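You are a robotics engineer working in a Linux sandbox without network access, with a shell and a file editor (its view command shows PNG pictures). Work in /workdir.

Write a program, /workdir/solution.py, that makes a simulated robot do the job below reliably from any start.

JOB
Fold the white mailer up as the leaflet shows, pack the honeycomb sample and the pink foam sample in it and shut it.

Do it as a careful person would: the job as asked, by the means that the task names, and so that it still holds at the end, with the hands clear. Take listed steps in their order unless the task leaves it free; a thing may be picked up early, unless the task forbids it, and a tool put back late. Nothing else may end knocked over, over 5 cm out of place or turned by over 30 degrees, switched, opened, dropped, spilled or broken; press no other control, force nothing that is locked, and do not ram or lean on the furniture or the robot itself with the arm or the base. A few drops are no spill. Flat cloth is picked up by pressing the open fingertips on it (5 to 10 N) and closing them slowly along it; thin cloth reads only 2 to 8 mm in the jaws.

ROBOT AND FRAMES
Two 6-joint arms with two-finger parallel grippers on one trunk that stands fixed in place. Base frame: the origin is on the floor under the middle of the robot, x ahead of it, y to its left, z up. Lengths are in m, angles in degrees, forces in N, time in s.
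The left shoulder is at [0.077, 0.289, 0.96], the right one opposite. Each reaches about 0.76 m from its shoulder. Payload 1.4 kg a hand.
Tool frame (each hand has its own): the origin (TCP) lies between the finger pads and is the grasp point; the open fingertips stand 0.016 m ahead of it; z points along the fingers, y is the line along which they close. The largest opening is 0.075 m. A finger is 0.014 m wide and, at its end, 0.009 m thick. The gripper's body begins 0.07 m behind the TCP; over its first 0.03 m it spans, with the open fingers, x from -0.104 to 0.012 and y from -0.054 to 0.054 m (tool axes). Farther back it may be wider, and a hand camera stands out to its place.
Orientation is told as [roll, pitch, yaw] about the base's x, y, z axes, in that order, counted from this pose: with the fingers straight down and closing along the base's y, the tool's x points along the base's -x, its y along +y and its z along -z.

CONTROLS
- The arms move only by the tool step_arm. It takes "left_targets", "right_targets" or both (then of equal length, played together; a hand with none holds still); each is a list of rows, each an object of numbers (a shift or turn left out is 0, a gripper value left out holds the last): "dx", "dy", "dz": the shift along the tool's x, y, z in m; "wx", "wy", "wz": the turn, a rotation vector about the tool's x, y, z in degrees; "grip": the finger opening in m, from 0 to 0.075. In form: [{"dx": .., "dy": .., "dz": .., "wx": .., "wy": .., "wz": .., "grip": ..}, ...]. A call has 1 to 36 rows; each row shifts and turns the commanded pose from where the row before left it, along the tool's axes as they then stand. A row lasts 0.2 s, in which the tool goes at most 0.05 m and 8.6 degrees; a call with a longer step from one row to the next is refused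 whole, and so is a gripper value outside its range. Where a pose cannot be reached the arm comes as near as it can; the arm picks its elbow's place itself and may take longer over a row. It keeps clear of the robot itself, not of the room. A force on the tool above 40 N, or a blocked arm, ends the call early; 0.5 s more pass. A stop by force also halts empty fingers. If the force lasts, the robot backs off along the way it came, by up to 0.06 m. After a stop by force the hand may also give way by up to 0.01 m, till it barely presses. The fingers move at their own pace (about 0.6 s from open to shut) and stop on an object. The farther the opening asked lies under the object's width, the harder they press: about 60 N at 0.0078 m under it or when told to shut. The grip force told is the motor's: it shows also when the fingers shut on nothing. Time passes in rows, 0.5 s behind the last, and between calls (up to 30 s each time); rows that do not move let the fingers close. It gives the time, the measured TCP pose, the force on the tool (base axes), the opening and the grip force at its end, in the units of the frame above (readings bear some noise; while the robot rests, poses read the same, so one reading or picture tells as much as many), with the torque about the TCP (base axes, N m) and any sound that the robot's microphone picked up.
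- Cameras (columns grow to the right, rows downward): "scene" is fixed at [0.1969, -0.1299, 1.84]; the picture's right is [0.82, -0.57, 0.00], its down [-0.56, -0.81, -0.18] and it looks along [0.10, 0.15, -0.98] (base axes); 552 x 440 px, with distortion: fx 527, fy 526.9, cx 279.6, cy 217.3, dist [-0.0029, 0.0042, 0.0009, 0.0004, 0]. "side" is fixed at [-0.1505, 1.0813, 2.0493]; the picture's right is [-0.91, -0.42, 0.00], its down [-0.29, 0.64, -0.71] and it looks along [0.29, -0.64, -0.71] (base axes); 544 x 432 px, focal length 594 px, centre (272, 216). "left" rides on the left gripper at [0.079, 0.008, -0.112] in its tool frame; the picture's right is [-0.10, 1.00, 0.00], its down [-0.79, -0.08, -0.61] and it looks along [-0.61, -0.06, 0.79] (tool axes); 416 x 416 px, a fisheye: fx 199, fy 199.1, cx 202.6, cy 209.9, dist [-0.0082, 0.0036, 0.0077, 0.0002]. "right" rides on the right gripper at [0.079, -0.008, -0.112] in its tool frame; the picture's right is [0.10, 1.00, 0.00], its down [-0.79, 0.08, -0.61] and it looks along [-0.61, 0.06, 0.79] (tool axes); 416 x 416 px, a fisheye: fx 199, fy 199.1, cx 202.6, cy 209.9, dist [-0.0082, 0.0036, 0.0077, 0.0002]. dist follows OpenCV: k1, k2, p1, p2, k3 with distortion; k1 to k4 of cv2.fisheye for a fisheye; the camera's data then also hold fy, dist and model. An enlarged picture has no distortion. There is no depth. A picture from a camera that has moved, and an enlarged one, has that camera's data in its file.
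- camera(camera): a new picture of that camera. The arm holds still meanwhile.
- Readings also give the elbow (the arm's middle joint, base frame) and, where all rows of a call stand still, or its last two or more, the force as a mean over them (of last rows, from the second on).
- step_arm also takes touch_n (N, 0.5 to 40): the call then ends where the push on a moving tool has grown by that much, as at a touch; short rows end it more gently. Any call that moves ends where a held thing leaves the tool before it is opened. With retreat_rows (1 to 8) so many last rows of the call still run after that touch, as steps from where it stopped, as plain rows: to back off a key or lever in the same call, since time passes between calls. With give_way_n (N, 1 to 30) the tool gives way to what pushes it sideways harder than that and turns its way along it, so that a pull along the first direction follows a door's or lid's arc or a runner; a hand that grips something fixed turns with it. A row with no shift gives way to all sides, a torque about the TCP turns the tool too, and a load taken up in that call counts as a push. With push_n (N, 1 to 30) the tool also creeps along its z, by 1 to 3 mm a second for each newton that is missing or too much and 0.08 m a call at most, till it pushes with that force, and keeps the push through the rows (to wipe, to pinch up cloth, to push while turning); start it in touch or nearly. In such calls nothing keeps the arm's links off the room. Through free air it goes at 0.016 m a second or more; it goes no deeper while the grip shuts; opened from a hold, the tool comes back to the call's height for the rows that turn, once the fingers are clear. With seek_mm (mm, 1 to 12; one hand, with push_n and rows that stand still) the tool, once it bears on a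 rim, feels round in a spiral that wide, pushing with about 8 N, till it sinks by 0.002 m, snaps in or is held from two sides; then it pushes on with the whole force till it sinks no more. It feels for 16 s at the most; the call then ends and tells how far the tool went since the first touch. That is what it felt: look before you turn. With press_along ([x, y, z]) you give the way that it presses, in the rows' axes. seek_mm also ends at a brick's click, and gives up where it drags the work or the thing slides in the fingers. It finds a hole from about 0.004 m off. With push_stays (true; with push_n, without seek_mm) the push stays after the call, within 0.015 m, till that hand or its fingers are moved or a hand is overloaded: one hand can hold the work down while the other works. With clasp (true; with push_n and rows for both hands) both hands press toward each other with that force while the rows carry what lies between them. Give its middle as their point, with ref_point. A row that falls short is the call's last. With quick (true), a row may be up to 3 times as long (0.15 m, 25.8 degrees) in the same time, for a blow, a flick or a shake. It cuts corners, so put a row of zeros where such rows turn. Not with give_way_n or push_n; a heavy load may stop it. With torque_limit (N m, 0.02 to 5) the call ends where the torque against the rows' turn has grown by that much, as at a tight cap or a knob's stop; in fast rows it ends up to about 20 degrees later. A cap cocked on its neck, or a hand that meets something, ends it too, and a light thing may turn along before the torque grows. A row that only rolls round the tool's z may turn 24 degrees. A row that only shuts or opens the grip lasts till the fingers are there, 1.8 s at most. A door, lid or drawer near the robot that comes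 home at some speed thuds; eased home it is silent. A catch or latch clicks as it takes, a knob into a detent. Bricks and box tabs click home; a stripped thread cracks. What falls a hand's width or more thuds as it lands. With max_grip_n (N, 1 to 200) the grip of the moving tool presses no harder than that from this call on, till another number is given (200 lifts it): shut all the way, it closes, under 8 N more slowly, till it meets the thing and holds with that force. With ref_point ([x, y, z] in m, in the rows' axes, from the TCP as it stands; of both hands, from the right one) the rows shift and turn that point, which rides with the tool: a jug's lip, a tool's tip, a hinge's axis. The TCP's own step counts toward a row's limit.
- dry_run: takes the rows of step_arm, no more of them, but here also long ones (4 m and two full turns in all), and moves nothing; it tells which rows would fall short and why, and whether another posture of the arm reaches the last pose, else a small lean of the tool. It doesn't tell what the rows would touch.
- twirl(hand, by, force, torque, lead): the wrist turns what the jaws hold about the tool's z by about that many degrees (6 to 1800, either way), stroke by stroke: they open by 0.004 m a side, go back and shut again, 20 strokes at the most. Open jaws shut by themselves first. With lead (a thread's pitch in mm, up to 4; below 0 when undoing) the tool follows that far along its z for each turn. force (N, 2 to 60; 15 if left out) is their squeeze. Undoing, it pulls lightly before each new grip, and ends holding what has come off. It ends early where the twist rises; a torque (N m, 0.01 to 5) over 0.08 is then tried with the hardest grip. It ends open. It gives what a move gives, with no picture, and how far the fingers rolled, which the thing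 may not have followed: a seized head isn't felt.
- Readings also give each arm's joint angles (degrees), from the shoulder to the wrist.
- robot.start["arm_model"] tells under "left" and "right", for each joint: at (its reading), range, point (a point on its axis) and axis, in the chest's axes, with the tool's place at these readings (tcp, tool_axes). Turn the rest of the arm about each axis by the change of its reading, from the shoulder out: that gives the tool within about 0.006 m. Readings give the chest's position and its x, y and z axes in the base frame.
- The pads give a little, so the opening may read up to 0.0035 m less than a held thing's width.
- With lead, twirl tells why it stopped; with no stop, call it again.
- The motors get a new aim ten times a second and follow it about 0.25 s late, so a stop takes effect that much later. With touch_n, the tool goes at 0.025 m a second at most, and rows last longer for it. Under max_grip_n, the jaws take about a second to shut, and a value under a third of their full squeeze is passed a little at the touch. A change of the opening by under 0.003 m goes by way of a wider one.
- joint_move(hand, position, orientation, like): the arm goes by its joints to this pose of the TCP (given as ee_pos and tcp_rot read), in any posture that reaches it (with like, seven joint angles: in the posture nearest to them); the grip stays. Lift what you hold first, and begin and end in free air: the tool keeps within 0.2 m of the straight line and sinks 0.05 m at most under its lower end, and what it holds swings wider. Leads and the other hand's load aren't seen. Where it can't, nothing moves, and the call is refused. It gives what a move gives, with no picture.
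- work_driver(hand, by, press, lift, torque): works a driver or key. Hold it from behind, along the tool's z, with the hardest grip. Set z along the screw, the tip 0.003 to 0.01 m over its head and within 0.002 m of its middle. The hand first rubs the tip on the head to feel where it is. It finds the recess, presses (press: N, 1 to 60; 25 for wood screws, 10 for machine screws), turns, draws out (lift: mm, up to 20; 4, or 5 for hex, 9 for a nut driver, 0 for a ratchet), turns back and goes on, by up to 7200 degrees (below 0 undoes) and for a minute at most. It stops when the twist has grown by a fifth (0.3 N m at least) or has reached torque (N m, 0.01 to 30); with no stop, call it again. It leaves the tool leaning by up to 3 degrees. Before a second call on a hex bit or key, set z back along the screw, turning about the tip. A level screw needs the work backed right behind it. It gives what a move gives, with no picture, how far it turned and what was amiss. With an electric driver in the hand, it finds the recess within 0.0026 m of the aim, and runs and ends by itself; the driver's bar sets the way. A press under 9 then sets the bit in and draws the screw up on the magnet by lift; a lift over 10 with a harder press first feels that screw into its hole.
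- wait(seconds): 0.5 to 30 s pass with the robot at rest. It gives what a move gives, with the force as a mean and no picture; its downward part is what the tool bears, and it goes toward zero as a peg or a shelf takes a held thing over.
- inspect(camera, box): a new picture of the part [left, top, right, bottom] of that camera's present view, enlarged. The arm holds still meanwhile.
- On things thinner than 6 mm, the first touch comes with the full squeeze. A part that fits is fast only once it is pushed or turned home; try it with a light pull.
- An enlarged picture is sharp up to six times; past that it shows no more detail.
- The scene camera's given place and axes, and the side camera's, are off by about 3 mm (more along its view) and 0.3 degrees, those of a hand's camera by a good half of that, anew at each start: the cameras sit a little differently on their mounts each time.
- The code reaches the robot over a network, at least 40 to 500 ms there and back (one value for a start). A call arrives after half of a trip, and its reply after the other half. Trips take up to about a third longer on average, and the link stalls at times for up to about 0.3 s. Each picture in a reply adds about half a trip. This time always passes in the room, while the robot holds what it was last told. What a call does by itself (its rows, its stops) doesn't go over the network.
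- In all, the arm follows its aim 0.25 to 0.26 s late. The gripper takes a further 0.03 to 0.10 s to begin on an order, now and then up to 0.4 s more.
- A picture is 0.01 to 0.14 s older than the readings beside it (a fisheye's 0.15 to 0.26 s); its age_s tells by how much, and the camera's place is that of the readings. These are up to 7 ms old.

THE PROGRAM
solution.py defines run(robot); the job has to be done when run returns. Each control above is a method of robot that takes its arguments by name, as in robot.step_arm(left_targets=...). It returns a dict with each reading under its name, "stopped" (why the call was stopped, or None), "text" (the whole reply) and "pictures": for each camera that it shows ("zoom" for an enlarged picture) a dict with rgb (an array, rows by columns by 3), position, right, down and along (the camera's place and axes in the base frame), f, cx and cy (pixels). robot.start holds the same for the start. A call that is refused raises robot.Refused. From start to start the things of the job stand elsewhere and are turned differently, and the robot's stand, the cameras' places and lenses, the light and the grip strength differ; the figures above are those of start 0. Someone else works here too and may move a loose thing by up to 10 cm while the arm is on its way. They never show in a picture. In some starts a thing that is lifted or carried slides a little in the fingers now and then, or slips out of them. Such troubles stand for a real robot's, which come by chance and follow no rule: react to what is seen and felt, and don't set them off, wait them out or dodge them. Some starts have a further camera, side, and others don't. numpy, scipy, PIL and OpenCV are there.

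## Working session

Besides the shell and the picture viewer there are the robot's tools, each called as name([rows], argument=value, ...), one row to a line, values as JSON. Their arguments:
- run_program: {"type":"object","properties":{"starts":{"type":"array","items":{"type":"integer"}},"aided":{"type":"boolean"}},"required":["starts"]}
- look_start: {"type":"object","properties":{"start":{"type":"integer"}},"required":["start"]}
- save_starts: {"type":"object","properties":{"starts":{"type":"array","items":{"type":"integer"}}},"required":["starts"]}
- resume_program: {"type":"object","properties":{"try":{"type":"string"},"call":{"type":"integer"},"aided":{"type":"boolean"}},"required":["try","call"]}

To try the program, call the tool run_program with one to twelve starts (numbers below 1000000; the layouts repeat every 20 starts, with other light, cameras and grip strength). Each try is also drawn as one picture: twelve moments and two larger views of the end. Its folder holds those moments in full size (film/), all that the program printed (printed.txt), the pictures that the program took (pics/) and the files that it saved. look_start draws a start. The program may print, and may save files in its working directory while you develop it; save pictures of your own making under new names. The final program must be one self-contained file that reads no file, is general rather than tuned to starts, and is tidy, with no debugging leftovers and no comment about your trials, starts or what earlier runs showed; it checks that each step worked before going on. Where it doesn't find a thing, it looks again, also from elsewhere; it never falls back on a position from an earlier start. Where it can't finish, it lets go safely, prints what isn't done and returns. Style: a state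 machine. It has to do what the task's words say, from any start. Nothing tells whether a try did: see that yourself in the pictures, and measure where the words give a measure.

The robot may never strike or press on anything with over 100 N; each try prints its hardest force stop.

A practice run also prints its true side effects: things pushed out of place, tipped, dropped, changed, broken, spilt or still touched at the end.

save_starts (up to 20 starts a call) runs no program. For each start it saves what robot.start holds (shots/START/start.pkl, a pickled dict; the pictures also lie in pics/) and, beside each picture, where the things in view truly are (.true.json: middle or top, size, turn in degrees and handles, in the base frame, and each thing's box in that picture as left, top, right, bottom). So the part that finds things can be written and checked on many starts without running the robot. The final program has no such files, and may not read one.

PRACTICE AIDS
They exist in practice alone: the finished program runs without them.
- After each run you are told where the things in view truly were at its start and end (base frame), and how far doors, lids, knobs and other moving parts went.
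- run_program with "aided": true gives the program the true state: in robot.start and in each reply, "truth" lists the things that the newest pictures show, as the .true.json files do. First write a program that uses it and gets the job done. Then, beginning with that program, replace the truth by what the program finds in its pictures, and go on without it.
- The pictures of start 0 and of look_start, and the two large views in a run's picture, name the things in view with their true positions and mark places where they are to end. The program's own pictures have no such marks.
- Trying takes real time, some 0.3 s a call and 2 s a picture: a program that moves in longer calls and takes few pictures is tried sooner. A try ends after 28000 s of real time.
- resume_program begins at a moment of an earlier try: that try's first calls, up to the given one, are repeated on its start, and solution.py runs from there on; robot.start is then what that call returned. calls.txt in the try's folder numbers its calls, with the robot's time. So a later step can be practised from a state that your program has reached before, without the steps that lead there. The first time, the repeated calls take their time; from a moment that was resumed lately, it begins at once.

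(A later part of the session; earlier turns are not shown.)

```bash
cd /workdir; cat src/a_base.py src/c_arm.py
```

```text
"""Folds the white mailer, packs the two samples into it and shuts it.

The mailer is modelled as hinged panels. Its place and folds are measured by fitting the model's edges to the
pictures, and the same fit, on the flat blank, calibrates the arms and cameras. The job is a state machine in which
each state does one step of the leaflet, measures the result and names the state that follows.

The mailer's frame is in mm: u runs to the right, v toward the lid, z up from the table. The base frame is in m.
"""
from collections import Counter, namedtuple

import cv2
import numpy as np
from numpy import interp
from scipy.optimize import least_squares
from scipy.spatial.transform import Rotation

TABLE = 0.74
UP = np.array([0.0, 0.0, 1.0])
FINGERS_DOWN = np.diag([-1.0, 1.0, -1.0])
HANDS = ('left', 'right')
SIDE = {'left': -1, 'right': 1}
OTHER = {'left': 'right', 'right': 'left'}


# ---------------------------------------------------------------- geometry

def sind(angle):
    return np.sin(np.radians(angle))


def cosd(angle):
    return np.cos(np.radians(angle))


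def norm(v):
    return np.linalg.norm(v, axis=-1)


def unit(v):
    return np.asarray(v, float) / (norm(v)[..., None] + 1e-12)


def rot(vector):
    """Rotation matrix of a rotation vector in radians."""
    return cv2.Rodrigues(np.array(vector, float))[0]


def turn(x=0, y=0, z=0):
    """Rotation matrix of a rotation vector in degrees."""
    return rot(np.radians([x, y, z]))


def rotvec(R):
    return Rotation.from_matrix(R).as_rotvec()


def square_up(columns):
    """The rotation matrix nearest to three rounded axes."""
    u, _, vt = np.linalg.svd(np.array(columns).T)
    return u @ vt


def lean(spin=0, to_u=0, to_v=0):
    """Tool axes in the mailer's frame: fingers down and closing along u, spun, then pointed toward u and v."""
    return turn(to_v, -to_u) @ turn(z=90 + spin) @ FINGERS_DOWN


class Way(namedtuple('Way', 'p R grip load')):
    """A waypoint: place of the fingertips, tool axes, opening in mm (None keeps it), force and moment to exert."""

    def moved(self, shift):
        return self._replace(p=self.p + shift)

    def raised(self, mm):
        return self.moved(UP * mm / 1000)

    def backed(self, mm):
        return self.moved(-self.R[:, 2] * mm / 1000)

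    def opened(self, mm):
        return self._replace(grip=mm)

    def pushing(self, force):
        return self._replace(load=np.r_[force, 0, 0, 0])

    def pressing(self, newtons):
        return self.pushing(-newtons * UP)


def way(p, R, grip=None):
    return Way(np.array(p, float), R, grip, np.zeros(6))


# ---------------------------------------------------------------- the mailer

HALF_CARD = 1.4
Panel = namedtuple('Panel', 'parent pivot axis outline')


def mirrored(outline, u=1, v=1):
    return [(u * a, v * b) for a, b in outline]


def oblong(u0, u1, v0, v1):
    return [(u0, v0), (u1, v0), (u1, v1), (u0, v1)]


def make_panels():
    """The panels as they lie in the flat blank. The base's own fold is its tilt about the back crease."""
    ear = [(95, 54.8), (139, 54.8), (143, 59), (143, 93), (118, 107.3), (95, 109)]
    wing = [(87.2, 114), (96, 115), (104, 118), (113, 124), (122, 133), (130, 145), (137.3, 156.5),
            (137.3, 187.3), (87.2, 204.5)]
    tuck = [(82.8, 209.9), (82.8, 243), (81.5, 251), (76.5, 258), (69, 263), (61, 264.5)]
    panels = {
        'base': Panel(None, (0, 51.5), (-1, 0), oblong(-98.4, 98.4, -51.5, 51.5)),
        'front': Panel('base', (0, -51.5), (-1, 0), oblong(-95, 95, -110.7, -51.5)),
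        'back': Panel('base', (0, 51.5), (1, 0), oblong(-95, 95, 51.5, 110.4)),
        'lid': Panel('back', (0, 110.4), (1, 0), oblong(-87.2, 87.2, 110.4, 209.9)),
        'tuck': Panel('lid', (0, 209.9), (1, 0), tuck + mirrored(tuck, -1)[::-1]),
    }
    for hand, s in SIDE.items():
        for name, parent, u, outline in (
                ('front_ear', 'front', 95, mirrored(ear, 1, -1)),
                ('back_ear', 'back', 95, ear),
                ('outer', 'base', 98.4, oblong(98.4, 157.2, -53.2, 53.2)),
                ('top', f'{hand}_outer', 157.2, oblong(157.2, 164, -49, 49)),
                ('inner', f'{hand}_top', 164, [(164, -49), (222, -46), (222, 46), (164, 49)]),
                ('wing', 'lid', 87.2, wing)):
            panels[f'{hand}_{name}'] = Panel(parent, (s * u, 0), (0, -s), mirrored(outline, s))
    return panels


PANELS = make_panels()


def panel_frame(name, folds):
    """Rotation and shift that take a panel's points from the flat blank into the mailer's frame."""
    if name is None:
        return np.eye(3), UP * HALF_CARD
    panel = PANELS[name]
    R, t = panel_frame(panel.parent, folds)
    fold = turn(*np.multiply(panel.axis, folds.get(name, 0)))
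    pivot = np.array([*panel.pivot, 0])
    return R @ fold, t + R @ (pivot - fold @ pivot)


def on(name, folds, u, v, z=0):
    """Where a point of a panel is under these folds; z counts from the card's middle toward its inner face."""
    R, t = panel_frame(name, folds)
    return R @ [u, v, z] + t


def inward(name, folds):
    """The direction in which a panel moves as it is folded."""
    return panel_frame(name, folds)[0][:, 2]


class Frame:
    """A place on the table (x, y, yaw), with mm as its unit."""

    def __init__(self, pose):
        self.place(pose)

    def place(self, pose):
        self.pose = np.array(pose, float)
        self.origin = np.array([pose[0], pose[1], TABLE])
        self.R = turn(z=pose[2])

    def point(self, p):
        return self.origin + np.asarray(p, float) @ self.R.T / 1000

    def local(self, p):
        return (p - self.origin) @ self.R * 1000

    def way(self, p, R, grip=None, force=(0, 0, 0), moment=(0, 0, 0)):
        return Way(self.point(p), self.R @ R, grip, np.r_[self.R @ force, self.R @ moment])


class Mailer(Frame):
    def __init__(self, pose, folds=None):
        super().__init__(pose)
        self.folds = dict.fromkeys(PANELS, 0.0) | (folds or {})


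# ---------------------------------------------------------------- the arms

JOINTS = [0, 1, 3, 4, 5, 6]                             # the readings list a fixed joint too
TIP = np.array([0, 0, 0.016])                           # fingertips in the tool frame
STIFFNESS = np.array([80, 80, 80, 10, 10, 10.0])        # N m per radian of lag behind the command
PLAY = np.radians([0.37, 0.18, 0.05, 0.46, 0.7, 0.6])   # friction, as lag
PLAY_PER_NM = np.radians([0, 0.135, 0.19, 0.35, 0.6, 0])
DROOP = np.radians([0, 0, 0.3, 0, 0.12, 0])
FLEX_PER_NM = np.radians([0, 0.045, 0, 0.4, 0.38, 0])   # give between a motor and its link
SLACK_LOADED = np.radians([0, 0.06, 0, 0.11, 0.11, 0.03])
SLACK_MOVING = np.radians([0.13, 0.06, 0, 0.04, 0.07, 0.06])
HAND_TIPS = np.array([(79, 0, -128), (-85, 35, -105), (-85, -35, -105), (-45, 0, -200)]) / 1000   # camera, body, wrist
TRUNK_CORNER = 0.169, 0.845                             # x and z within which the hands may not be sent
BRISK = dict(step=30, swing=8)


class Trouble(Exception):
    """A step cannot go on as planned."""


def read_pose(reply, hand):
    R = Rotation.from_euler('xyz', reply[hand + '_tcp_rot'], degrees=True).as_matrix() @ FINGERS_DOWN
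    return np.array(reply[hand + '_ee_pos']), R


class Arm:
    """Kinematics of one arm, with its calibration and a model of its soft, sticking joints."""

    def __init__(self, start, hand):
        self.hand = hand
        model = start['arm_model'][hand]
        chest, origin = np.array(start['chest axes']).T, np.array(start['chest position'])
        self.zero = np.radians(model['at'])[JOINTS]
        self.limits = np.radians(model['range'])[JOINTS].T
        self.points = np.array(model['point'])[JOINTS] @ chest.T + origin
        self.axes = unit(np.array(model['axis'])[JOINTS] @ chest.T)
        self.tcp = chest @ model['tcp'] + origin, chest @ square_up(model['tool_axes'])
        p, R = read_pose(start, hand)
        lens, view = picture_pose(start['pictures'][hand])
        self.mount = R.T @ (lens - p), R.T @ view
        self.errors = np.zeros(18)      # joint zeros, camera mount (shift, turn), arm's foot (shift, turn)
        self.heading = np.zeros(6)      # the way each joint moved last
        self.trim = np.zeros(6)
        self.read(start)
        self.restart()

    def read(self, reply):
        self.angles = reply[self.hand + '_joint angles']
        self.q = self.reading(*read_pose(reply, self.hand))
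        self.opening = reply[self.hand + '_grip_width'] * 1000

    def reading(self, p, R):
        return self.inverse(p, R, np.radians(self.angles)[JOINTS])[0] - SLACK_MOVING * self.heading

    def restart(self):
        """Takes the present posture as the one wanted, with no load."""
        self.wanted, self.reversal, self.sent = self.q.copy(), self.q.copy(), self.q.copy()
        self.heading, self.load, self.grip = np.zeros(6), np.zeros(6), None
        self.command = self.chain(self.q)[:2]

    def chain(self, q):
        """TCP pose by the readings, and the joints' points and axes."""
        R, t = np.eye(3), np.zeros(3)
        points, axes = np.zeros((6, 3)), np.zeros((6, 3))
        for j in range(6):
            points[j], axes[j] = R @ self.points[j] + t, R @ self.axes[j]
            R = R @ rot(self.axes[j] * (q[j] - self.zero[j]))
            t = points[j] - R @ self.points[j]
        return R @ self.tcp[0] + t, R @ self.tcp[1], points, axes

    def jacobian(self, q):
        p, R, points, axes = self.chain(q)
        return np.hstack([np.cross(axes, p + R @ TIP - points), axes]).T

    def inverse(self, p, R, q):
        for _ in range(30):
            at, axes_now, points, axes = self.chain(q)
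            miss = np.r_[p - at, 0.2 * rotvec(R @ axes_now.T)]
            if norm(miss) < 2e-5:
                break
            J = np.hstack([np.cross(axes, at - points), 0.2 * axes]).T
            step = J.T @ np.linalg.solve(J @ J.T + 1e-5 * np.eye(6), miss)
            q = np.clip(q + step * min(1, 0.4 / np.abs(step).max()), *self.limits)
        return q, norm(miss)

    def weight(self, q):
        """The torque of the links' weight at each joint."""
        p, R, points, axes = self.chain(q)
        torque = np.zeros(6)
        for last, mass, centre in ((1, 1.0, points[2]), (2, 0.6, (points[2] + points[3]) / 2), (3, 0.5, points[4]),
                                   (5, 0.8, p + R @ [-0.035, 0, -0.11])):
            arms = (centre - points)[:last + 1]
            torque[:last + 1] += 9.81 * mass * (axes[:last + 1, 1] * arms[:, 0] - axes[:last + 1, 0] * arms[:, 1])
        return torque

    def bend(self, q):
        torque = self.weight(q)
        return FLEX_PER_NM * torque + SLACK_LOADED * np.tanh(torque / 0.03)

    def true_tcp(self, bent, errors):
        p, R = self.chain(bent + errors[:6])[:2]
        foot = rot(errors[15:])
        return self.points[0] + errors[12:15] + foot @ (p - self.points[0]), foot @ R

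    def tip(self, q=None):
        """True place of the fingertips and the tool's axes."""
        q = self.q if q is None else q
        p, R = self.true_tcp(q + self.bend(q), self.errors)
        return p + R @ TIP, R

    def lens(self, bent, errors):
        """True place and axes of the hand's camera."""
        p, R = self.true_tcp(bent, errors)
        return p + R @ (self.mount[0] + errors[6:9]), R @ rot(errors[9:12]) @ self.mount[1]

    def posture_in(self, picture):
        lens, view = picture_pose(picture)
        R = view @ self.mount[1].T
        q = self.reading(lens - R @ self.mount[0], R)
        return q + self.bend(q)

    def solve(self, p, R, seed=None):
        """Readings at which the fingertips are truly at this pose, and by how much they would miss it."""
        seed = self.wanted if seed is None else seed
        foot = rot(self.errors[15:])
        tcp = self.points[0] + foot.T @ (p - R @ TIP - self.errors[12:15] - self.points[0])
        q, miss = self.inverse(tcp, foot.T @ R, seed + self.errors[:6])
        return q - self.errors[:6] - self.bend(q), miss

    def reaches(self, ways):
        """Whether these waypoints can be reached in turn, clear of the joints' ends and of the trunk."""
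        q = self.wanted
        for target in ways:
            q, miss = self.solve(target.p, target.R, q)
            off_trunk = ((target.p + HAND_TIPS @ target.R.T)[:, ::2] - TRUNK_CORNER).max(1).min()
            if miss > 1e-3 or np.min([q - self.limits[0], self.limits[1] - q]) < 0.1 or q[2] < 0.6 or off_trunk < 0.03:
                return False
        return True

    def bearing(self, p):
        """Direction in degrees and distance from the arm's foot to a point."""
        x, y = (p - self.points[0])[:2]
        return np.degrees(np.arctan2(y, x)), np.hypot(x, y)

    def aim(self, q, load):
        """The pose to command so that the joints come to q while the fingertips exert this load."""
        moved = q - self.reversal
        going = (moved * self.heading > 0) | (np.abs(moved) > 0.001)
        self.heading[going], self.reversal[going] = np.sign(moved[going]), q[going]
        self.wanted, self.load = q, load
        torque = self.jacobian(q).T @ load
        play = PLAY + PLAY_PER_NM * np.abs(torque - self.weight(q))
        lead = play * self.heading - DROOP + self.trim + torque / STIFFNESS
        self.sent = np.clip(q + lead, self.limits[0] + 0.01, self.limits[1] - 0.01)
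        return self.chain(self.sent)[:2]

    def force_for(self, shift):
        """The force at the fingertips that bends the joints by this shift."""
        J = self.jacobian(self.q)[:3]
        return np.linalg.solve(J / STIFFNESS @ J.T + 0.001 * np.eye(3), shift)


class Rig:
    """Moves both arms along waypoints."""

    def __init__(self, robot):
        self.robot = robot
        self.arms = {hand: Arm(robot.start, hand) for hand in HANDS}
        self.clicks = 0

    def call(self, control, **arguments):
        try:
            reply = getattr(self.robot, control)(**arguments)
        except self.robot.Refused as refusal:
            raise Trouble(f'{control} was refused: {refusal}') from refusal
        if 'left_ee_pos' in reply:
            for arm in self.arms.values():
                arm.read(reply)
        self.clicks += 'click' in reply['text']
        return reply

    def wait(self, seconds):
        self.call('wait', seconds=seconds)

    def grip(self, hand, mm, newtons=200):
        self.call('step_arm', max_grip_n=newtons, **{hand + '_targets': [{'grip': mm / 1000}] + [{}] * 5})
        self.arms[hand].grip = mm

    def resend(self):
        """Sets the commanded poses outright; rows count from them, and a stop resets them."""
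        for hand, arm in self.arms.items():
            p, R = arm.command
            angles = Rotation.from_matrix(R @ FINGERS_DOWN).as_euler('xyz', degrees=True)
            self.call('joint_move', hand=hand, position=p.tolist(), orientation=angles.tolist(), like=list(arm.angles))
            arm.grip = None

    def restart(self):
        for arm in self.arms.values():
            arm.restart()
        self.resend()

    def rows_to(self, hand, pose, grip, count):
        arm = self.arms[hand]
        (p0, R0), (p, R) = arm.command, pose
        twist = rotvec(R0.T @ R) / count
        rows = [dict(zip(('dx', 'dy', 'dz', 'wx', 'wy', 'wz'),
                         np.r_[(R0 @ rot(twist * i)).T @ (p - p0) / count, np.degrees(twist)].tolist()))
                for i in range(count)]
        if grip is not None and grip != arm.grip:
            rows[0]['grip'], arm.grip = float(grip) / 1000, grip
        arm.command = pose
        return rows

    def rows_needed(self, hand, pose):
        p0, R0 = self.arms[hand].command
        return max(1, int(np.ceil(max(norm(pose[0] - p0) / 0.048, norm(rotvec(R0.T @ pose[1])) / 0.146))))

    def send(self, plan, rest):
        """Plays a list of {hand: (commanded pose, grip)}. Card that yields in the jaws counts as lost and ends a
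        call; the move then goes on from there."""
        done = stops = 0
        while done < len(plan):
            rows, source = {hand: [] for hand in plan[0]}, []
            while done < len(plan):
                count = max(self.rows_needed(hand, pose) for hand, (pose, _) in plan[done].items())
                if source and len(source) + count + rest > 36:
                    break
                for hand, (pose, grip) in plan[done].items():
                    rows[hand] += self.rows_to(hand, pose, grip, count)
                source += [done] * count
                done += 1
            still = [{}] * (rest if done == len(plan) else 0)
            reply = self.call('step_arm', **{hand + '_targets': rows[hand] + still for hand in rows})
            if reply['stopped']:
                stops += 1
                if 'held' not in reply['stopped'] or stops > 4:
                    raise Trouble(reply['stopped'])
                row = next(int(word) for word in reply['stopped'].split() if word.isdigit())
                done = source[min(row, len(source)) - 1]
                for hand, (pose, _) in plan[max(done - 1, 0)].items():
                    self.arms[hand].command = pose
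                self.resend()
            elif 'out of reach' in reply['text']:
                raise Trouble('a pose was out of reach')

    def move_both(self, paths, step=20, swing=5, rest=2):
        """Moves the hands together, at most step mm and swing degrees a row, and rests some rows at the end."""
        plan = []
        for i in range(max(map(len, paths.values()))):
            legs, count = {}, 1
            for hand, path in paths.items():
                arm, end = self.arms[hand], path[min(i, len(path) - 1)]
                p, R = arm.tip(arm.wanted)
                twist = rotvec(R.T @ end.R)
                legs[hand] = p, R, arm.load, twist, end
                count = max(count, norm(end.p - p) * 1000 / step, np.degrees(norm(twist)) / swing,
                            norm((end.load - arm.load)[:3]) / 3)
            for k in np.linspace(0, 1, int(np.ceil(count - 0.01)) + 1)[1:]:
                plan.append({})
                for hand, (p, R, load, twist, end) in legs.items():
                    arm = self.arms[hand]
                    q, _ = arm.solve(p + (end.p - p) * k, R @ rot(twist * k))
                    plan[-1][hand] = arm.aim(q, load + (end.load - load) * k), end.grip
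        self.send(plan, rest)

    def move(self, hand, *path, **pace):
        self.move_both({hand: path}, **pace)

    def settle(self, hand, within=1.5):
        """Works off what friction has left of a move through free air."""
        arm = self.arms[hand]
        for _ in range(2):
            if norm(arm.tip()[0] - arm.tip(arm.wanted)[0]) * 1000 < within:
                break
            miss = arm.wanted - arm.q
            short = (np.abs(miss) > 0.002) & (miss * arm.heading > 0)
            past = (np.abs(miss) > 0.002) & ~short
            arm.trim[short] += miss[short]
            arm.heading[past], arm.trim[past] = np.sign(miss[past]), 0
            self.send([{hand: (arm.aim(arm.wanted, arm.load), None)}], 2)
        arm.trim[:] = 0

    def follow(self, hand, way_at, stations, most, within, step=5):
        """Pushes along a path against a springy load, adding force (up to most) wherever the fingers lag."""
        arm, extra = self.arms[hand], np.zeros(3)
        for station in stations:
            for _ in range(4):
                target = way_at(station)
                force = target.load[:3] + extra
                force *= min(1, most / (norm(force) + 1e-9))
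                self.move(hand, target.pushing(force), step=step)
                miss = target.p - arm.tip()[0]
                extra = force - target.load[:3] + 0.6 * arm.force_for(miss)
                if norm(miss) * 1000 < within:
                    break
```

```bash
cd /workdir; sed -n 315,420p src/e_job.py; cat src/z_dev.py
```

```text
    def make_room(self, name):
        """Sets a sample aside if the blank or the hands need its place."""
        def in_the_way(pose, margin=0):
            rim = sample_rim(pose, margin)
            return (any(blank_covers(place, rim, 30) for place in (self.place_for_walls, PLACE_FOR_SIDES))
                    or any(blank_covers(place, rim, 3) for place in np.linspace(self.box.pose, self.place_for_walls, 5)))
        pose = self.find_sample(name)
        strip = np.array([[(x, y, TABLE) for x in np.arange(0.33, 0.55, 0.02)] for y in np.arange(-0.1, -0.6, -0.01)])
        self.table_end = strip[self.table_seen(strip).mean(1) > 0.4, 0, 1].min(initial=-0.2)
        if not in_the_way(pose):
            return 'make_room foam' if name == 'honeycomb' else 'place_blank'
        self.set_aside(name, pose, lambda goal: in_the_way(goal, 10))
        return f'make_room {name}'

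    def place_blank(self):
        if near(self.box.pose, self.place_for_walls, 10, 2.5):
            return 'calibrate fine'
        self.drag(self.place_for_walls)
        return 'place_blank'

    def lift_back(self):
        """Breaks the back crease, so that the lid stays up at a slant."""
        if self.folds['back'] > 33:
            return 'tip_blank'
        if not near(self.box.pose, self.place_for_walls, 25, 6):
            self.drag(self.place_for_walls)
        hold = self.box.way((30, 5, 6), lean(70, -30, 28), 0)
        self.press('right', hold, (-2, 3, -14))
        self.look()
        first = max(self.folds['back'], 0)
        end = self.lift_by_edge(
            'left', 'left_wing', (-107, 197.6), np.array([-30, 51, 0]),
            lambda a: {'back': a, 'lid': interp(a - first, [0, 16, 100], [0, 11, 10]),
                       'left_wing': interp(a - first, [0, 12], [0, 3])},
            lambda a: lean(0, 0, interp(a, [0, 30, 70], [0, 5, 0])), (first, 90), (6, 6, 2.2))
        self.move('left', end.moved(self.box.R @ [0, 0.012, 0.015]), self.box.way((-150, 130, 170), lean()),
                  self.box.way((-190, 60, 170), lean()))
        self.unpress('right', hold)
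        self.move('right', self.box.way((150, -20, 110), lean(45, -30, 10)), **BRISK)
        self.home(*HANDS)
        self.look(back=42, base=0)
        return 'lift_back'

    def tip_blank(self):
        """Presses a back ear down, so that the blank rocks on to its lid and the front wall stands in the air."""
        box, back = self.box, self.folds['back']
        if self.folds['base'] + self.folds['front'] > 30:
            return 'fold_front'
        self.move('left', box.way((-150, 60, 110), lean()), **BRISK)
        self.move('left', *(box.way(on('left_back_ear', {'back': a}, -125, 92, 5), lean())
                            for a in (back + 20, back, back - 10, back - 20, 5)), step=10)
        self.move('left', box.way((-125, 92, 170), lean()), box.way((-200, 70, 170), lean(0, 15, 0)))
        self.home('left')
        self.look(base=back, back=back)
        return 'tip_blank'

    def fold_front(self):
        """Pinches the front wall, stands the base on the table again and folds the wall far over."""
        box, tilt, angle = self.box, self.folds['base'], self.folds['base'] + self.folds['front']
        if self.folds['front'] > 72:
            return 'fold_back'
        if angle < 30:
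            return 'tip_blank'

        def at(tilt, angle, grip=0, push=0, moment=0):
            crease = on('base', {'base': tilt}, 40, -51.5)
            tip = on('front', {'base': tilt, 'front': angle - tilt}, 40, -85.5)
            return box.way(tip, turn(x=90 - max(angle, 65)) @ lean(-90, 20), grip, -push * UP,
                           np.cross(crease - tip, -push * UP) / 1000 - [moment, 0, 0])
        around, pinched, low = at(tilt, angle, 60), max(angle, 65), max(tilt - 6, 0)
        around = around.moved(box.R @ turn(x=90 - pinched) @ [0, -0.005, 0])
        self.move('left', box.way((-170, -40, 190), lean(-30, 20, 10)), around.backed(75), **BRISK)
        self.move('left', around, step=10)
        self.move('left', at(max(tilt - 2, 0), (angle + pinched) / 2, 20), at(low, pinched, push=2), step=4, rest=3)
        if not 0.5 < self.arms['left'].opening < 6:
            raise Trouble('the front wall is not in the jaws')
        for share, step in ((0.25, 10), (0.5, 10), (0.75, 3), (1, 3)):
            self.move('left', at(low * (1 - share), pinched + (90 - pinched) * share, push=3, moment=0.25), step=step)
        self.move('left', *(at(0, a, push=4, moment=0.25) for a in range(95, 141, 5)))
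        self.rig.wait(CREASE_TIME)
        self.move('left', *(at(0, a, push=2) for a in range(140, 84, -5)))
        self.let_go('left', 30, 60)
        self.look(base=0, front=83, back=self.folds['back'])
        return 'fold_front'

    def fold_back(self):
        """Pushes the lid from behind till the back wall is folded far over."""
        box, first = self.box, self.folds['back']
        if first > 70:
            return 'fold_ears left'
        hold = box.way((146, 5, 6), lean(0, -35, 0), 0)
        self.press('right', hold, (0, 0, -14))
        self.look()

        def at(angle, gap=0):
            folds = {'back': angle, 'lid': interp(angle, [first, 95], [0, 12]), 'tuck': interp(angle, [first, 95], [0, 4])}
            touch = on('tuck', folds, 45, interp(angle, [70, 105], [264.5, 245]), -HALF_CARD)
            beside = 0, interp(angle, [30, 70, 100, 140], [3, 7, 7, 3]) + gap, interp(angle, [70, 90, 110, 140], [-16, -6, 0, 1])
            return box.way(touch + beside, lean(0, 0, interp(angle, [50, 90], [20, 0])), 0,
                           inward('tuck', folds) * interp(angle, [first, 95], [0, 1.6]))
        self.move('left', box.way((-170, 100, 230), lean(0, 10, 10)), box.way((-20, 170, 240), lean(0, 0, 15)),
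                  at(first, 15).raised(45), at(first, 15), **BRISK)
        self.move('left', *(at(a) for a in np.r_[first:136:5, 138]))
        self.rig.wait(CREASE_TIME)
        self.move('left', *(at(a, (130 - a) / 3).pushing((0, 0, 0)) for a in range(130, 69, -10)))
        self.move('left', box.way((20, 135, 215), lean(0, 0, 20)), box.way((-190, 125, 190), lean(0, 10, 15)), **BRISK)
# ================= DEV ONLY =================
import pickle,sys,traceback,time
np.set_printoptions(precision=1,suppress=True,linewidth=200)
TXT=open('log.txt','w'); USE_TRUTH=True; STOP=None; START=None; ERRSTOP=True; PICS=True; SEE=False
def say(*a): print(*a,file=TXT,flush=True)
D=dict(n=0,T={},t=0,gauge=None,looks=0); JOB=None
def short(k):
    w=k.replace('white mailer ','').split()
    if w[0] in SIDE: return w[0]+'_'+('_'.join(w[1:]) if w[-1]=='ear' else w[-1] if w[-1] in('top','wing') else w[1])
    return w[0]
def tiny(k): return ''.join(x[0] for x in k.split('_')).upper() if '_' in k else k[:2]
def tfolds(): return {short(k):t['now'] for k,t in D['T'].items() if 'now' in t}|{'base':D['T']['white mailer']['tilt']}
def tpose(raw=False):
    m=D['T']['white mailer']; x0=np.r_[m['centre'][:2],m['yaw']]; A=tfolds(); O=[(on('base',A,0,0)[:2]/1000,m['centre'][:2])]
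    for k,t in D['fresh'].items():
        n=short(k)
        if 'pivot' in t and n.split('_')[-1] not in('ear','wing'): O.append((on(n,A,*PANELS[n].pivot)[:2]/1000,t['pivot'][:2]))
    x=least_squares(lambda x:np.r_[np.concatenate([turn(z=x[2])[:2,:2]@p+x[:2]-q for p,q in O]),(x[2]-x0[2])*.001],x0).x
    return x if raw else gauged(x)
def gauged(x):
    if D['gauge'] is None: return x
    a,b=D['gauge']; return np.r_[b[:2]+turn(z=b[2]-a[2])[:2,:2]@(x-a)[:2],x[2]+b[2]-a[2]]
def take(r):
    if r.get('truth'):
        D['fresh']={t['name']:t for t in r['truth']}; D['T'].update(D['fresh'])
    D['t']=r.get('time',D['t'])
_call=Rig.call
def call(s,control,**k):
    r=_call(s,control,**k); D['n']+=1; take(r); D['last']=r
    t=[l for l in r['text'].split('\n') if not l.startswith(('left_','right_','chest','time','left joints','right joints','stops so far'))]
    if t and control not in('camera','inspect','joint_move','wait'): say('   !',D['n'],str(t)[:150])
    return r
Rig.call=call
def fstr(F): return ' '.join(f'{tiny(k)}={a:.0f}' for k,a in F.items() if abs(a)>1.5)
def st(tag,*hands):
    b=JOB.box; out=[]
    for h in hands:
        a=JOB.arms[h]; p,R=a.tip(); pw,Rw=a.tip(a.wanted)
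        out.append(f'{h[0]}{b.local(p).round().astype(int)} e{((p-pw)@b.R*1000).round().astype(int)} r{np.degrees(norm(rotvec(R@Rw.T))):.0f} f{norm(a.load[:3]):.0f} g{a.opening:.1f}/{D["last"].get(h+"_gripper_force",0):.0f}')
    if D['T']: x=tpose(); out+=[fstr(tfolds()),f'| {b.local(np.r_[x[:2],TABLE])[:2]} {x[2]-b.pose[2]:.1f}']
    say(D['n'],tag,*[' '.join(o.split()).replace('[ ','[') for o in out])
def where():
    f=sys._getframe(2)
    while f.f_code.co_name in('move','move_both','mb'): f=f.f_back
    return f.f_code.co_name[:12]
_mb=Rig.move_both
def mb(s,paths,**k):
    try: _mb(s,paths,**k)
    finally: st(where(),*paths)
Rig.move_both=mb
_wait=Rig.wait
def wait(s,t):
    _wait(s,t)
    if t>2: st('waited')
Rig.wait=wait
_cal=Eyes.calibrate
def cal(s,blank,sg):
    p=blank.pose.copy(); t0=time.process_time(); ok=_cal(s,blank,sg); say('cal',ok,len(sg),(blank.pose-p)*[1e3,1e3,1],f'{time.process_time()-t0:.0f}s',*[np.degrees(a.errors[:6]) for a in s.rig.arms.values()])
    if ok and D['T']: D['gauge']=tpose(True),blank.pose.copy()
    return ok
Eyes.calibrate=cal
_fit=fit
def fit(v,m,d,**k):
    r=_fit(v,m,d,**k)
    if not d.any(): say('   fit',round(r[1][0]))
    return r
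_search=search
def search(*a):
    p,sc=_search(*a); tr=[(k[:4],(gauged(np.r_[t['centre'][:2],t['yaw']])-p)*[1e3,1e3,1],t['centre'][2],t['tilt']) for k,t in D['T'].items() if k.endswith('sample')]
    say('   search',p.round(3).tolist(),round(sc,2),*(min(tr,key=lambda t:norm(t[1][:2])) if tr else ())); return p,sc
_measure=Eyes.measure
def measure(s,box,unsure):
    D['looks']+=1; prior=box.pose.copy(),dict(box.folds); seen=[]
    if USE_TRUTH and not SEE:
        if PICS: seen=[s.hand(h) for h in HANDS]+[s.overhead(box.point((0,40,50)))]
    else:
        h,o=s.hand,s.overhead
        s.hand=lambda *a:keep(seen,h(*a)); s.overhead=lambda *a:keep(seen,o(*a))
        try: _measure(s,box,unsure)
        finally: del s.hand,s.overhead
        say('  SAW',(box.pose*[1e3,1e3,1]),fstr(box.folds))
    tr=(tpose(),tfolds(),[short(k) for k in D['fresh']]) if D['T'] else None
    if tr and (SEE or not USE_TRUTH): say('  ERR',(box.pose-tr[0])*[1e3,1e3,1],fstr({k:(box.folds[k]-a)*(abs(box.folds[k]-a)>3) for k,a in tr[1].items()}))
    pickle.dump(dict(state=D['state'],where=sys._getframe(2).f_code.co_name,prior=prior,unsure=unsure,truth=tr,grips=[a.opening for a in s.rig.arms.values()],tips=[a.tip() for a in s.rig.arms.values()],
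        views=[(v.picture|{'rgb':cv2.imencode('.png',v.picture['rgb'])[1]},*getattr(v,'first',(v.lens,v.axes)),v.doubt[::3]) for v in seen]),open(f'look{D["n"]:04d}.pkl','wb'))
    if USE_TRUTH: box.place(tr[0]); box.folds.update(tr[1])
    say(D['n'],'LOOK',(box.pose*[1e3,1e3,1]),fstr(box.folds))
def keep(L,v): v.first=v.lens,v.axes; L.append(v); return v
Eyes.measure=measure
def pack_state(state,visits):
    j=JOB; return pickle.dumps(dict(state=state,visits=visits,D={k:v for k,v in D.items() if k!='last'},arms={h:a.__dict__ for h,a in j.arms.items()},clicks=j.rig.clicks,box=(j.box.pose,j.folds),
        eyes={k:v for k,v in j.eyes.__dict__.items() if k!='rig'}|{'scene':j.eyes.scene|{'rgb':np.zeros(j.eyes.scene['rgb'].shape[:2]+(0,),np.uint8)}},job={k:v for k,v in j.__dict__.items() if k not in('rig','arms','move','eyes','box','folds','views')}))
def unpack_state(robot):
    d=pickle.loads(STATE); j=Job.__new__(Job); j.__dict__.update(d['job']); j.rig=Rig.__new__(Rig); j.rig.robot=robot; j.rig.clicks=d['clicks']; j.arms=j.rig.arms={}
    for h in HANDS: a=j.arms[h]=Arm.__new__(Arm); a.__dict__.update(d['arms'][h])
    j.move=j.rig.move; j.eyes=Eyes.__new__(Eyes); j.eyes.__dict__.update(d['eyes'],rig=j.rig); j.eyes.scene['rgb']=np.zeros(j.eyes.scene['rgb'].shape[:2]+(3,),np.uint8); j.box=Mailer(*d['box']); j.folds=j.box.folds; D.update(d['D'])
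    return j,d['state'],d['visits']
def run(robot):
    global JOB
    if STATE: JOB,state,visits=unpack_state(robot); state=START or state
    else: JOB,state,visits=Job(robot),'survey',Counter()
    job=JOB; take(robot.start); D['last']=robot.start; n=-1
    try:
        while state and visits[state]<5 and not(STOP and state.startswith(STOP)):
            visits[state]+=1; name,*arguments=state.split(); D['state']=state
            if D['n']!=n:
                open(f'{D["n"]}_{state.replace(" ","_")}.ck','wb').write(pack_state(state,visits))
                if state!='survey': job.rig.resend()
            n=D['n']; say('=====',D['n'],state,f't={D["t"]:.0f}')
            try: state=getattr(job,name)(*arguments)
            except Trouble as trouble:
                say('TROUBLE',trouble); print(D['n'],state,trouble)
                if ERRSTOP: break
                job.back_off(); job.look()
        if state: open(f'{D["n"]}_end.ck','wb').write(pack_state(state,visits))
    except Exception: say(traceback.format_exc()); print(traceback.format_exc()[-600:])
    print('END',state,{k:v for k,v in visits.items() if v>2})
```

```bash
cd /workdir; cat src/b_see.py src/d_eyes.py; cat rep.py build.py
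```

```text
# ---------------------------------------------------------------- seeing

TINTS = {'card': (0, 0), 'table': (0.21, 0.10), 'honeycomb': (-0.34, 0.49), 'foam': (-0.25, -0.09)}  # log G/R, G/B
SAMPLE_HALF = np.array([50, 27])
SAMPLE_HEIGHT = {'honeycomb': 18, 'foam': 17}


def picture_pose(picture):
    return np.array(picture['position']), square_up([picture[axis] for axis in ('right', 'down', 'along')])


def ramp(x, low, high):
    return np.clip((x - low) / (high - low), 0, 1)


class View:
    """A picture sorted by colour, its camera's pose, and the doubt in that pose (m, radians)."""

    def __init__(self, picture, lens, axes, doubt):
        self.picture, self.lens, self.axes, self.doubt = picture, lens, axes, np.repeat(doubt, 3)
        red, green, blue = cv2.split(cv2.GaussianBlur(picture['rgb'].astype(np.float32), (0, 0), 0.6) + 1)
        tint = np.log(np.dstack([green / red, green / blue]))
        table = (tint.sum(2) > 0.2) & (np.abs(tint[..., 0] - tint[..., 1] - 0.1) < 0.35) & (green > 45)
        table = cv2.erode(table.astype(np.uint8), np.ones((5, 5))) > 0
        cast, level = (np.median(tint[table], 0) - TINTS['table'], np.median(green[table])) if table.any() else (0, 120)
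        tint = tint - cast * ramp(green, 256, 240)[..., None]
        self.red, self.light = red, green / level
        self.maps = {name: (ramp(norm(tint - colour), 0.1 + 0.3 * norm(colour), 0.05 + 0.2 * norm(colour))
                            * ramp(self.light, 0.3, 0.45)).astype(np.float32) for name, colour in TINTS.items()}
        self.maps['card'] = (ramp(norm(tint), 0.17, 0.1) * ramp(self.light, 0.65, 0.9)).astype(np.float32)

    def project(self, points):
        c, q = self.picture, (points - self.lens) @ self.axes
        if c.get('model') == 'fisheye':
            off_axis = norm(q[..., :2]) + 1e-9
            angle = np.arctan2(off_axis, q[..., 2])
            xy = q[..., :2] * (angle * np.polyval([*c['dist'][::-1], 1], angle ** 2) / off_axis)[..., None]
        else:
            xy = q[..., :2] / np.maximum(q[..., 2:], 1e-3)
        return xy * [c['f'], c.get('fy', c['f'])] + [c['cx'], c['cy']]

    @staticmethod
    def read(image, pixels):
        pixels = pixels.astype(np.float32)
        rows = pixels.reshape(-1, *pixels.shape[-2:])
        return cv2.remap(image, rows, None, cv2.INTER_LINEAR).reshape(pixels.shape[:-1])


def rim_of(outline, spacing=6):
    """Points along a convex outline, and the outward normal at each."""
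    corners = np.array([(*corner, 0) for corner in outline], float)
    points, normals = [], []
    for a, b in zip(corners, np.roll(corners, -1, 0)):
        count, out = int(norm(b - a) / spacing), unit(np.cross(b - a, UP))
        points += [a + (b - a) * (k + 0.5) / count for k in range(count)]
        normals += [out * np.sign(out @ (a - corners.mean(0)))] * count
    return np.array(points), np.array(normals)


def lineage(name):
    return [name] + lineage(PANELS[name].parent) if name else []


RIMS = [rim_of(panel.outline) for panel in PANELS.values()]
OWNER = np.concatenate([[i] * len(points) for i, (points, _) in enumerate(RIMS)])
HANGS_ON = np.array([[fold in lineage(name) for fold in PANELS] for name in PANELS])


class Shape:
    """The mailer's panels and their rims in the base frame."""

    def __init__(self, mailer):
        frames = [panel_frame(name, mailer.folds) for name in PANELS]
        self.frames = [(mailer.R @ R, mailer.point(t)) for R, t in frames]
        self.points = np.vstack([points @ R.T / 1000 + t for (points, _), (R, t) in zip(RIMS, self.frames)])
        self.outward = np.vstack([normals @ R.T for (_, normals), (R, _) in zip(RIMS, self.frames)])
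        self.faces = np.array([R[:, 2] for R, _ in self.frames])[OWNER]
        axes = np.array([R @ [*panel.axis, 0] for panel, (R, _) in zip(PANELS.values(), self.frames)])
        pivots = np.array([R @ [*panel.pivot, 0] / 1000 + t for panel, (R, t) in zip(PANELS.values(), self.frames)])
        hinges = np.cross(axes, self.points[:, None] - pivots) * HANGS_ON[OWNER][..., None]
        shifts = np.broadcast_to(np.eye(3)[:2], (len(OWNER), 2, 3))
        spin = np.cross(UP, self.points - mailer.origin)[:, None]
        self.motions = np.hstack([shifts, np.radians(spin), np.radians(hinges)])    # by x, y, yaw and each fold

    def cast(self, lens, points):
        """For the rays from the lens through these points: how far beyond each point (m) the first panel is hit."""
        beyond = np.full(len(points), np.inf)
        for (rim, normals), (R, t) in zip(RIMS, self.frames):
            eye, rays = (lens - t) @ R, (points - lens) @ R
            share = -eye[2] / (rays[:, 2] + 1e-12)
            spots = 1000 * (eye + rays * share[:, None])
            hit = (share > 0) & (spots @ normals.T <= (rim * normals).sum(1)).all(1)
            beyond[hit] = np.minimum(beyond, (share - 1) * norm(rays))[hit]
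        return beyond


def slopes(view, points, normals):
    """How many pixels each point goes along its picture normal for a metre's shift along x, y and z."""
    pixels = view.project(points)
    return ((view.project(points[:, None] + np.eye(3) * 1e-4) - pixels[:, None]) * normals[:, None]).sum(2) / 1e-4


class Edges:
    """The rims that a view should show: where they lie in it, and how they move with the mailer and the camera."""

    def __init__(self, view, shape):
        sight = view.lens - shape.points
        toward = shape.faces * np.sign((shape.faces * sight).sum(1))[:, None]
        points = shape.points + toward * (HALF_CARD / 1000 * ((shape.outward * sight).sum(1) < 0))[:, None]
        across = unit(np.cross(np.cross(shape.faces, shape.outward), sight))
        across *= np.sign((across * shape.outward).sum(1))[:, None]
        margin = 3 * across * norm(sight)[:, None] / view.picture['f']
        shown = (shape.cast(view.lens, shape.points) > -0.004) & ((toward * unit(sight)).sum(1) > 0.15)
        shown &= np.isinf(shape.cast(view.lens, points + margin))
        self.index, points = np.flatnonzero(shown), points[shown]
        self.pixels = view.project(points)
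        along = view.project(points + 0.001 * np.cross(shape.faces, shape.outward)[shown]) - self.pixels
        self.normals = unit(along[:, ::-1] * [1, -1])
        self.normals *= np.sign(((view.project(points + margin[shown]) - self.pixels) * self.normals).sum(1))[:, None]
        slope = slopes(view, points, self.normals)
        self.by_mailer = np.einsum('nkj,nj->nk', shape.motions[shown], slope)
        self.by_camera = np.hstack([-slope, np.cross(slope, points - view.lens)])

    def match(self, view, spread):
        """Offset of the likeliest card edge from each rim point, and the trust in it."""
        steps = np.arange(-1, 1.01, 1 / 40) * (2 + 2.5 * spread)[:, None]

        def read(image, shift):
            return view.read(image, self.pixels[:, None] + (steps + shift)[..., None] * self.normals[:, None])
        drop = read(view.red, -0.75) - read(view.red, 0.75)
        strength = np.maximum(drop, 0) / 20 * read(view.maps['card'], -2.5) * read(view.maps['table'], 2.5)
        best = np.argmax(strength * np.exp(-0.5 * (steps / (1 + 2 * spread[:, None])) ** 2), 1)[:, None]
        peak = strength ** 3 * (np.abs(steps - np.take_along_axis(steps, best, 1)) < 2)
        return (peak * steps).sum(1) / (peak.sum(1) + 1e-9), ramp(np.take_along_axis(strength, best, 1)[:, 0], 0.2, 0.6)


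def fit(views, mailer, doubt, rounds=9):
    """Moves the mailer's place and folds, and the cameras, till the model's rims lie on the edges in the views.
    Returns the doubt that is left, and the number of rim points that each view confirms."""
    doubt = np.r_[doubt, np.concatenate([view.doubt for view in views])]
    own = len(doubt) - 6 * len(views)
    moved, spread = np.zeros(len(doubt)), np.eye(len(doubt))
    for _ in range(rounds):
        shape, rows, offsets, trusts, noises = Shape(mailer), [], [], [], []
        for i, view in enumerate(views):
            edges = Edges(view, shape)
            row = np.zeros((len(edges.index), len(doubt)))
            row[:, :own], row[:, own + 6 * i:own + 6 * i + 6] = edges.by_mailer, edges.by_camera
            row *= doubt
            reach = np.minimum(np.sqrt(((row @ spread) * row).sum(1)), 14)
            offset, trust = edges.match(view, reach)
            rows.append(row), offsets.append(offset), trusts.append(trust), noises.append(0.5 + reach / 2)
        J, offset, trust, noise = map(np.concatenate, (rows, offsets, trusts, noises))
        step = np.zeros(len(doubt))
        for power in (1, 1, 1, 2, 2, 2):
            weight = trust / (1 + ((offset - J @ step) / noise) ** 2) ** power / noise ** 2
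            left = np.linalg.inv(J.T * weight @ J / 3 + np.eye(len(doubt)))
            step = left @ (J.T @ (weight * offset) / 3 - moved)
        moved, spread = moved + step, 0.35 * spread + 0.65 * left
        change = step * doubt
        mailer.place(mailer.pose + change[:3])
        for name, angle in zip(PANELS, change[3:own]):
            mailer.folds[name] += angle
        for view, nudge in zip(views, change[own:].reshape(-1, 6)):
            view.lens, view.axes = view.lens + nudge[:3], rot(nudge[3:]) @ view.axes
    agree = np.split(trust * (np.abs(offset - J @ step) < 1), np.cumsum([len(row) for row in rows])[:-1])
    return (np.sqrt(np.diag(left)) * doubt)[:own], [part.sum() for part in agree]


def search(probes, centre, spans, steps):
    """The place (x, y, yaw) near the centre at which the probes agree best with the pictures, and how well.
    A probe is a view, a map of it, points in mm and the weight of the map at each point."""
    spans, steps = np.array(spans, float), np.array(steps, float)
    while True:
        xs, ys, yaws = (c + np.arange(-(span // step), span // step + 1) * step
                        for c, span, step in zip(centre, spans, steps))
        origins = np.array([(x, y, TABLE) for x in xs for y in ys])
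        scores = np.array([sum(view.read(image, view.project(origins[:, None] + points @ turn(z=yaw).T / 1000)) @ weights
                               for view, image, points, weights in probes) for yaw in yaws])
        k, i = np.unravel_index(scores.argmax(), scores.shape)
        centre = np.array([*origins[i, :2], yaws[k]])
        if steps[0] < 0.001:
            return centre, scores[k, i]
        spans, steps = steps * 1.01, steps / 3


def mailer_probes(views, mailer):
    """Card lies just inside the mailer's outline as each view sees it, and the table just outside."""
    shape, probes = Shape(mailer), []
    for view in views:
        index = Edges(view, shape).index[::3]
        points = np.vstack([shape.points[index] + shape.outward[index] * mm / 1000 for mm in (-14, -4, 4, 14)])
        weights = np.repeat([1, 1, -1, -1], len(index)) / (len(points) + 1) / len(views)
        probes.append((view, view.maps['card'] - view.maps['table'], mailer.local(points), weights))
    return probes


def sample_probes(views, name, floor):
    """A sample's colour lies just inside its outline, and not just outside."""
    rim, outward = rim_of(oblong(-SAMPLE_HALF[0], SAMPLE_HALF[0], -SAMPLE_HALF[1], SAMPLE_HALF[1]), 17)
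    layers = [(-10, 1), (-2, 1), (-2, 0), (2, 0), (2, 1), (10, 1)]
    points = np.vstack([rim + outward * mm + UP * (floor + SAMPLE_HEIGHT[name] * top) for mm, top in layers])
    weights = np.repeat([-np.sign(mm) for mm, _ in layers], len(rim)) / len(points) / len(views)
    return [(view, view.maps[name] - np.maximum(view.maps['table'], view.maps['card']), points, weights)
            for view in views]

# ---------------------------------------------------------------- the cameras

ERROR_SIZES = np.array([0.03] * 6 + [0.002] * 3 + [0.003] * 3 + [0.002] * 3 + [0.004] * 3)
FIXED = np.zeros(3 + len(PANELS))


class Eyes:
    """Takes pictures, and calibrates arms and cameras on the flat blank."""

    def __init__(self, rig):
        self.rig = rig
        self.scene = rig.robot.start['pictures']['scene']
        self.scene_shift, self.scene_turn = np.zeros(3), np.eye(3)
        self.rounds = []

    def hand(self, hand):
        arm = self.rig.arms[hand]
        picture = self.rig.call('camera', camera=hand)['pictures'][hand]
        doubt = (0.008, 0.07) if not self.rounds else (0.001 + 0.0005 * norm(arm.load[:3]), 0.006)
        return View(picture, *arm.lens(arm.posture_in(picture), arm.errors), doubt)

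    def overhead(self, centre=None, radius=0.26):
        """The scene camera's whole picture, or an enlarged part round a point."""
        if centre is None:
            picture = self.rig.call('camera', camera='scene')['pictures']['scene']
        else:
            whole = View(self.scene, *picture_pose(self.scene), (0, 0))
            half = radius / norm(centre - whole.lens) * self.scene['f']
            corners = np.clip(whole.project(centre) + [[-half], [half]], 0, self.scene['rgb'].shape[1::-1])
            picture = self.rig.call('inspect', camera='scene', box=corners.ravel().astype(int).tolist())['pictures']['zoom']
        lens, axes = picture_pose(picture)
        doubt = (0.004, 0.006) if not self.rounds else (0.001, 0.0005)
        return View(picture, lens + self.scene_shift, self.scene_turn @ axes, doubt)

    def sight(self, hand, blank):
        """The arm's posture and its camera's pose in the blank's frame, or None if the blank is not seen well."""
        view = self.hand(hand)
        view.doubt = np.repeat((0.008, 0.03 if self.rounds else 0.07), 3)
        _, (points,) = fit([view], blank, FIXED, rounds=11)
        if points < 80:
            return None
        return hand, self.rig.arms[hand].posture_in(view.picture), blank.local(view.lens), blank.R.T @ view.axes

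    def calibrate(self, blank, sightings):
        """Fits the arms' errors and the blank's place to these and earlier sightings. Returns whether they agree."""
        rounds, arms = self.rounds + [(blank.pose, sightings)], self.rig.arms

        def unpack(x):
            errors = x[:36].reshape(2, 18) * ERROR_SIZES
            errors[:, 16] += 0.02 * x[36]       # the trunk leans under both arms alike
            places = [Frame(pose + shift * [0.01, 0.01, 1]) for (pose, _), shift in zip(rounds, x[37:].reshape(-1, 3))]
            return dict(zip(HANDS, errors)), places

        def misses(x):
            errors, places = unpack(x)
            rows = [x]
            for place, (_, seen) in zip(places, rounds):
                for hand, posture, lens, axes in seen:
                    p, R = arms[hand].lens(posture, errors[hand])
                    twist = rotvec(place.R @ axes @ R.T)
                    lever = R @ arms[hand].mount[1].T @ (TIP - arms[hand].mount[0])
                    rows += [(place.point(lens) - p + np.cross(twist, lever)) / 0.0005, twist / 0.002]
            return np.concatenate(rows)

        result = least_squares(misses, np.zeros(37 + 3 * len(rounds)), loss='soft_l1', f_scale=2, ftol=1e-4)
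        if np.percentile(np.abs(result.fun[len(result.x):]), 90) > 4:
            return False
        errors, places = unpack(result.x)
        for hand, arm in arms.items():
            arm.errors = errors[hand]
        blank.place(places[-1].pose)
        self.rounds = rounds
        return True

    def align_scene(self, blank):
        view = self.overhead(blank.point((0, 70, 0)))
        view.doubt = np.repeat((0.004, 0.008), 3)
        _, (points,) = fit([view], blank, FIXED)
        if points > 60:
            lens, axes = picture_pose(view.picture)
            self.scene_shift, self.scene_turn = view.lens - lens, view.axes @ axes.T

    def measure(self, box, unsure):
        raise NotImplementedError

class F:
    def __init__(s,f): s.f=f; s.s=open(f).read()
    def __call__(s,a,b):
        assert s.s.count(a)==1,(s.s.count(a),a); s.s=s.s.replace(a,b); open(s.f,'w').write(s.s)
    def span(s,a,b,new):
        assert s.s.count(a)==1,(s.s.count(a),a); i=s.s.index(a); j=s.s.index(b,i) if b else len(s.s); s.s=s.s[:i]+new+s.s[j:]; open(s.f,'w').write(s.s)
A,B,C,D,E,Z=[F('/workdir/src/'+n+'.py') for n in('a_base','b_see','c_arm','d_eyes','e_job','z_dev')]
"""build.py [dev [RUN ckpt]] -> solution.py"""
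import sys,glob,pickle
def source(dev=False,state=None,opts=''):
    s='\n'.join(open(f).read() for f in sorted(glob.glob('/workdir/src/[a-y]_*.py')))
    if dev: s+=f'\nSTATE={state!r}\n'+open('/workdir/src/z_dev.py').read()+'\n'+opts+'\n'
    return s
if __name__=='__main__':
    a=sys.argv[1:]; opts='\n'.join(x for x in a if '=' in x); a=[x for x in a if '=' not in x]; st=None
    if len(a)>2:
        run=sorted(glob.glob(f'runs/{a[1]}*'))[-1]; st=open(f'{run}/{a[2]}.ck','rb').read(); print('resume',run,'call',a[2].split('_')[0])
    open('solution.py','w').write(source(bool(a),st,opts))
```

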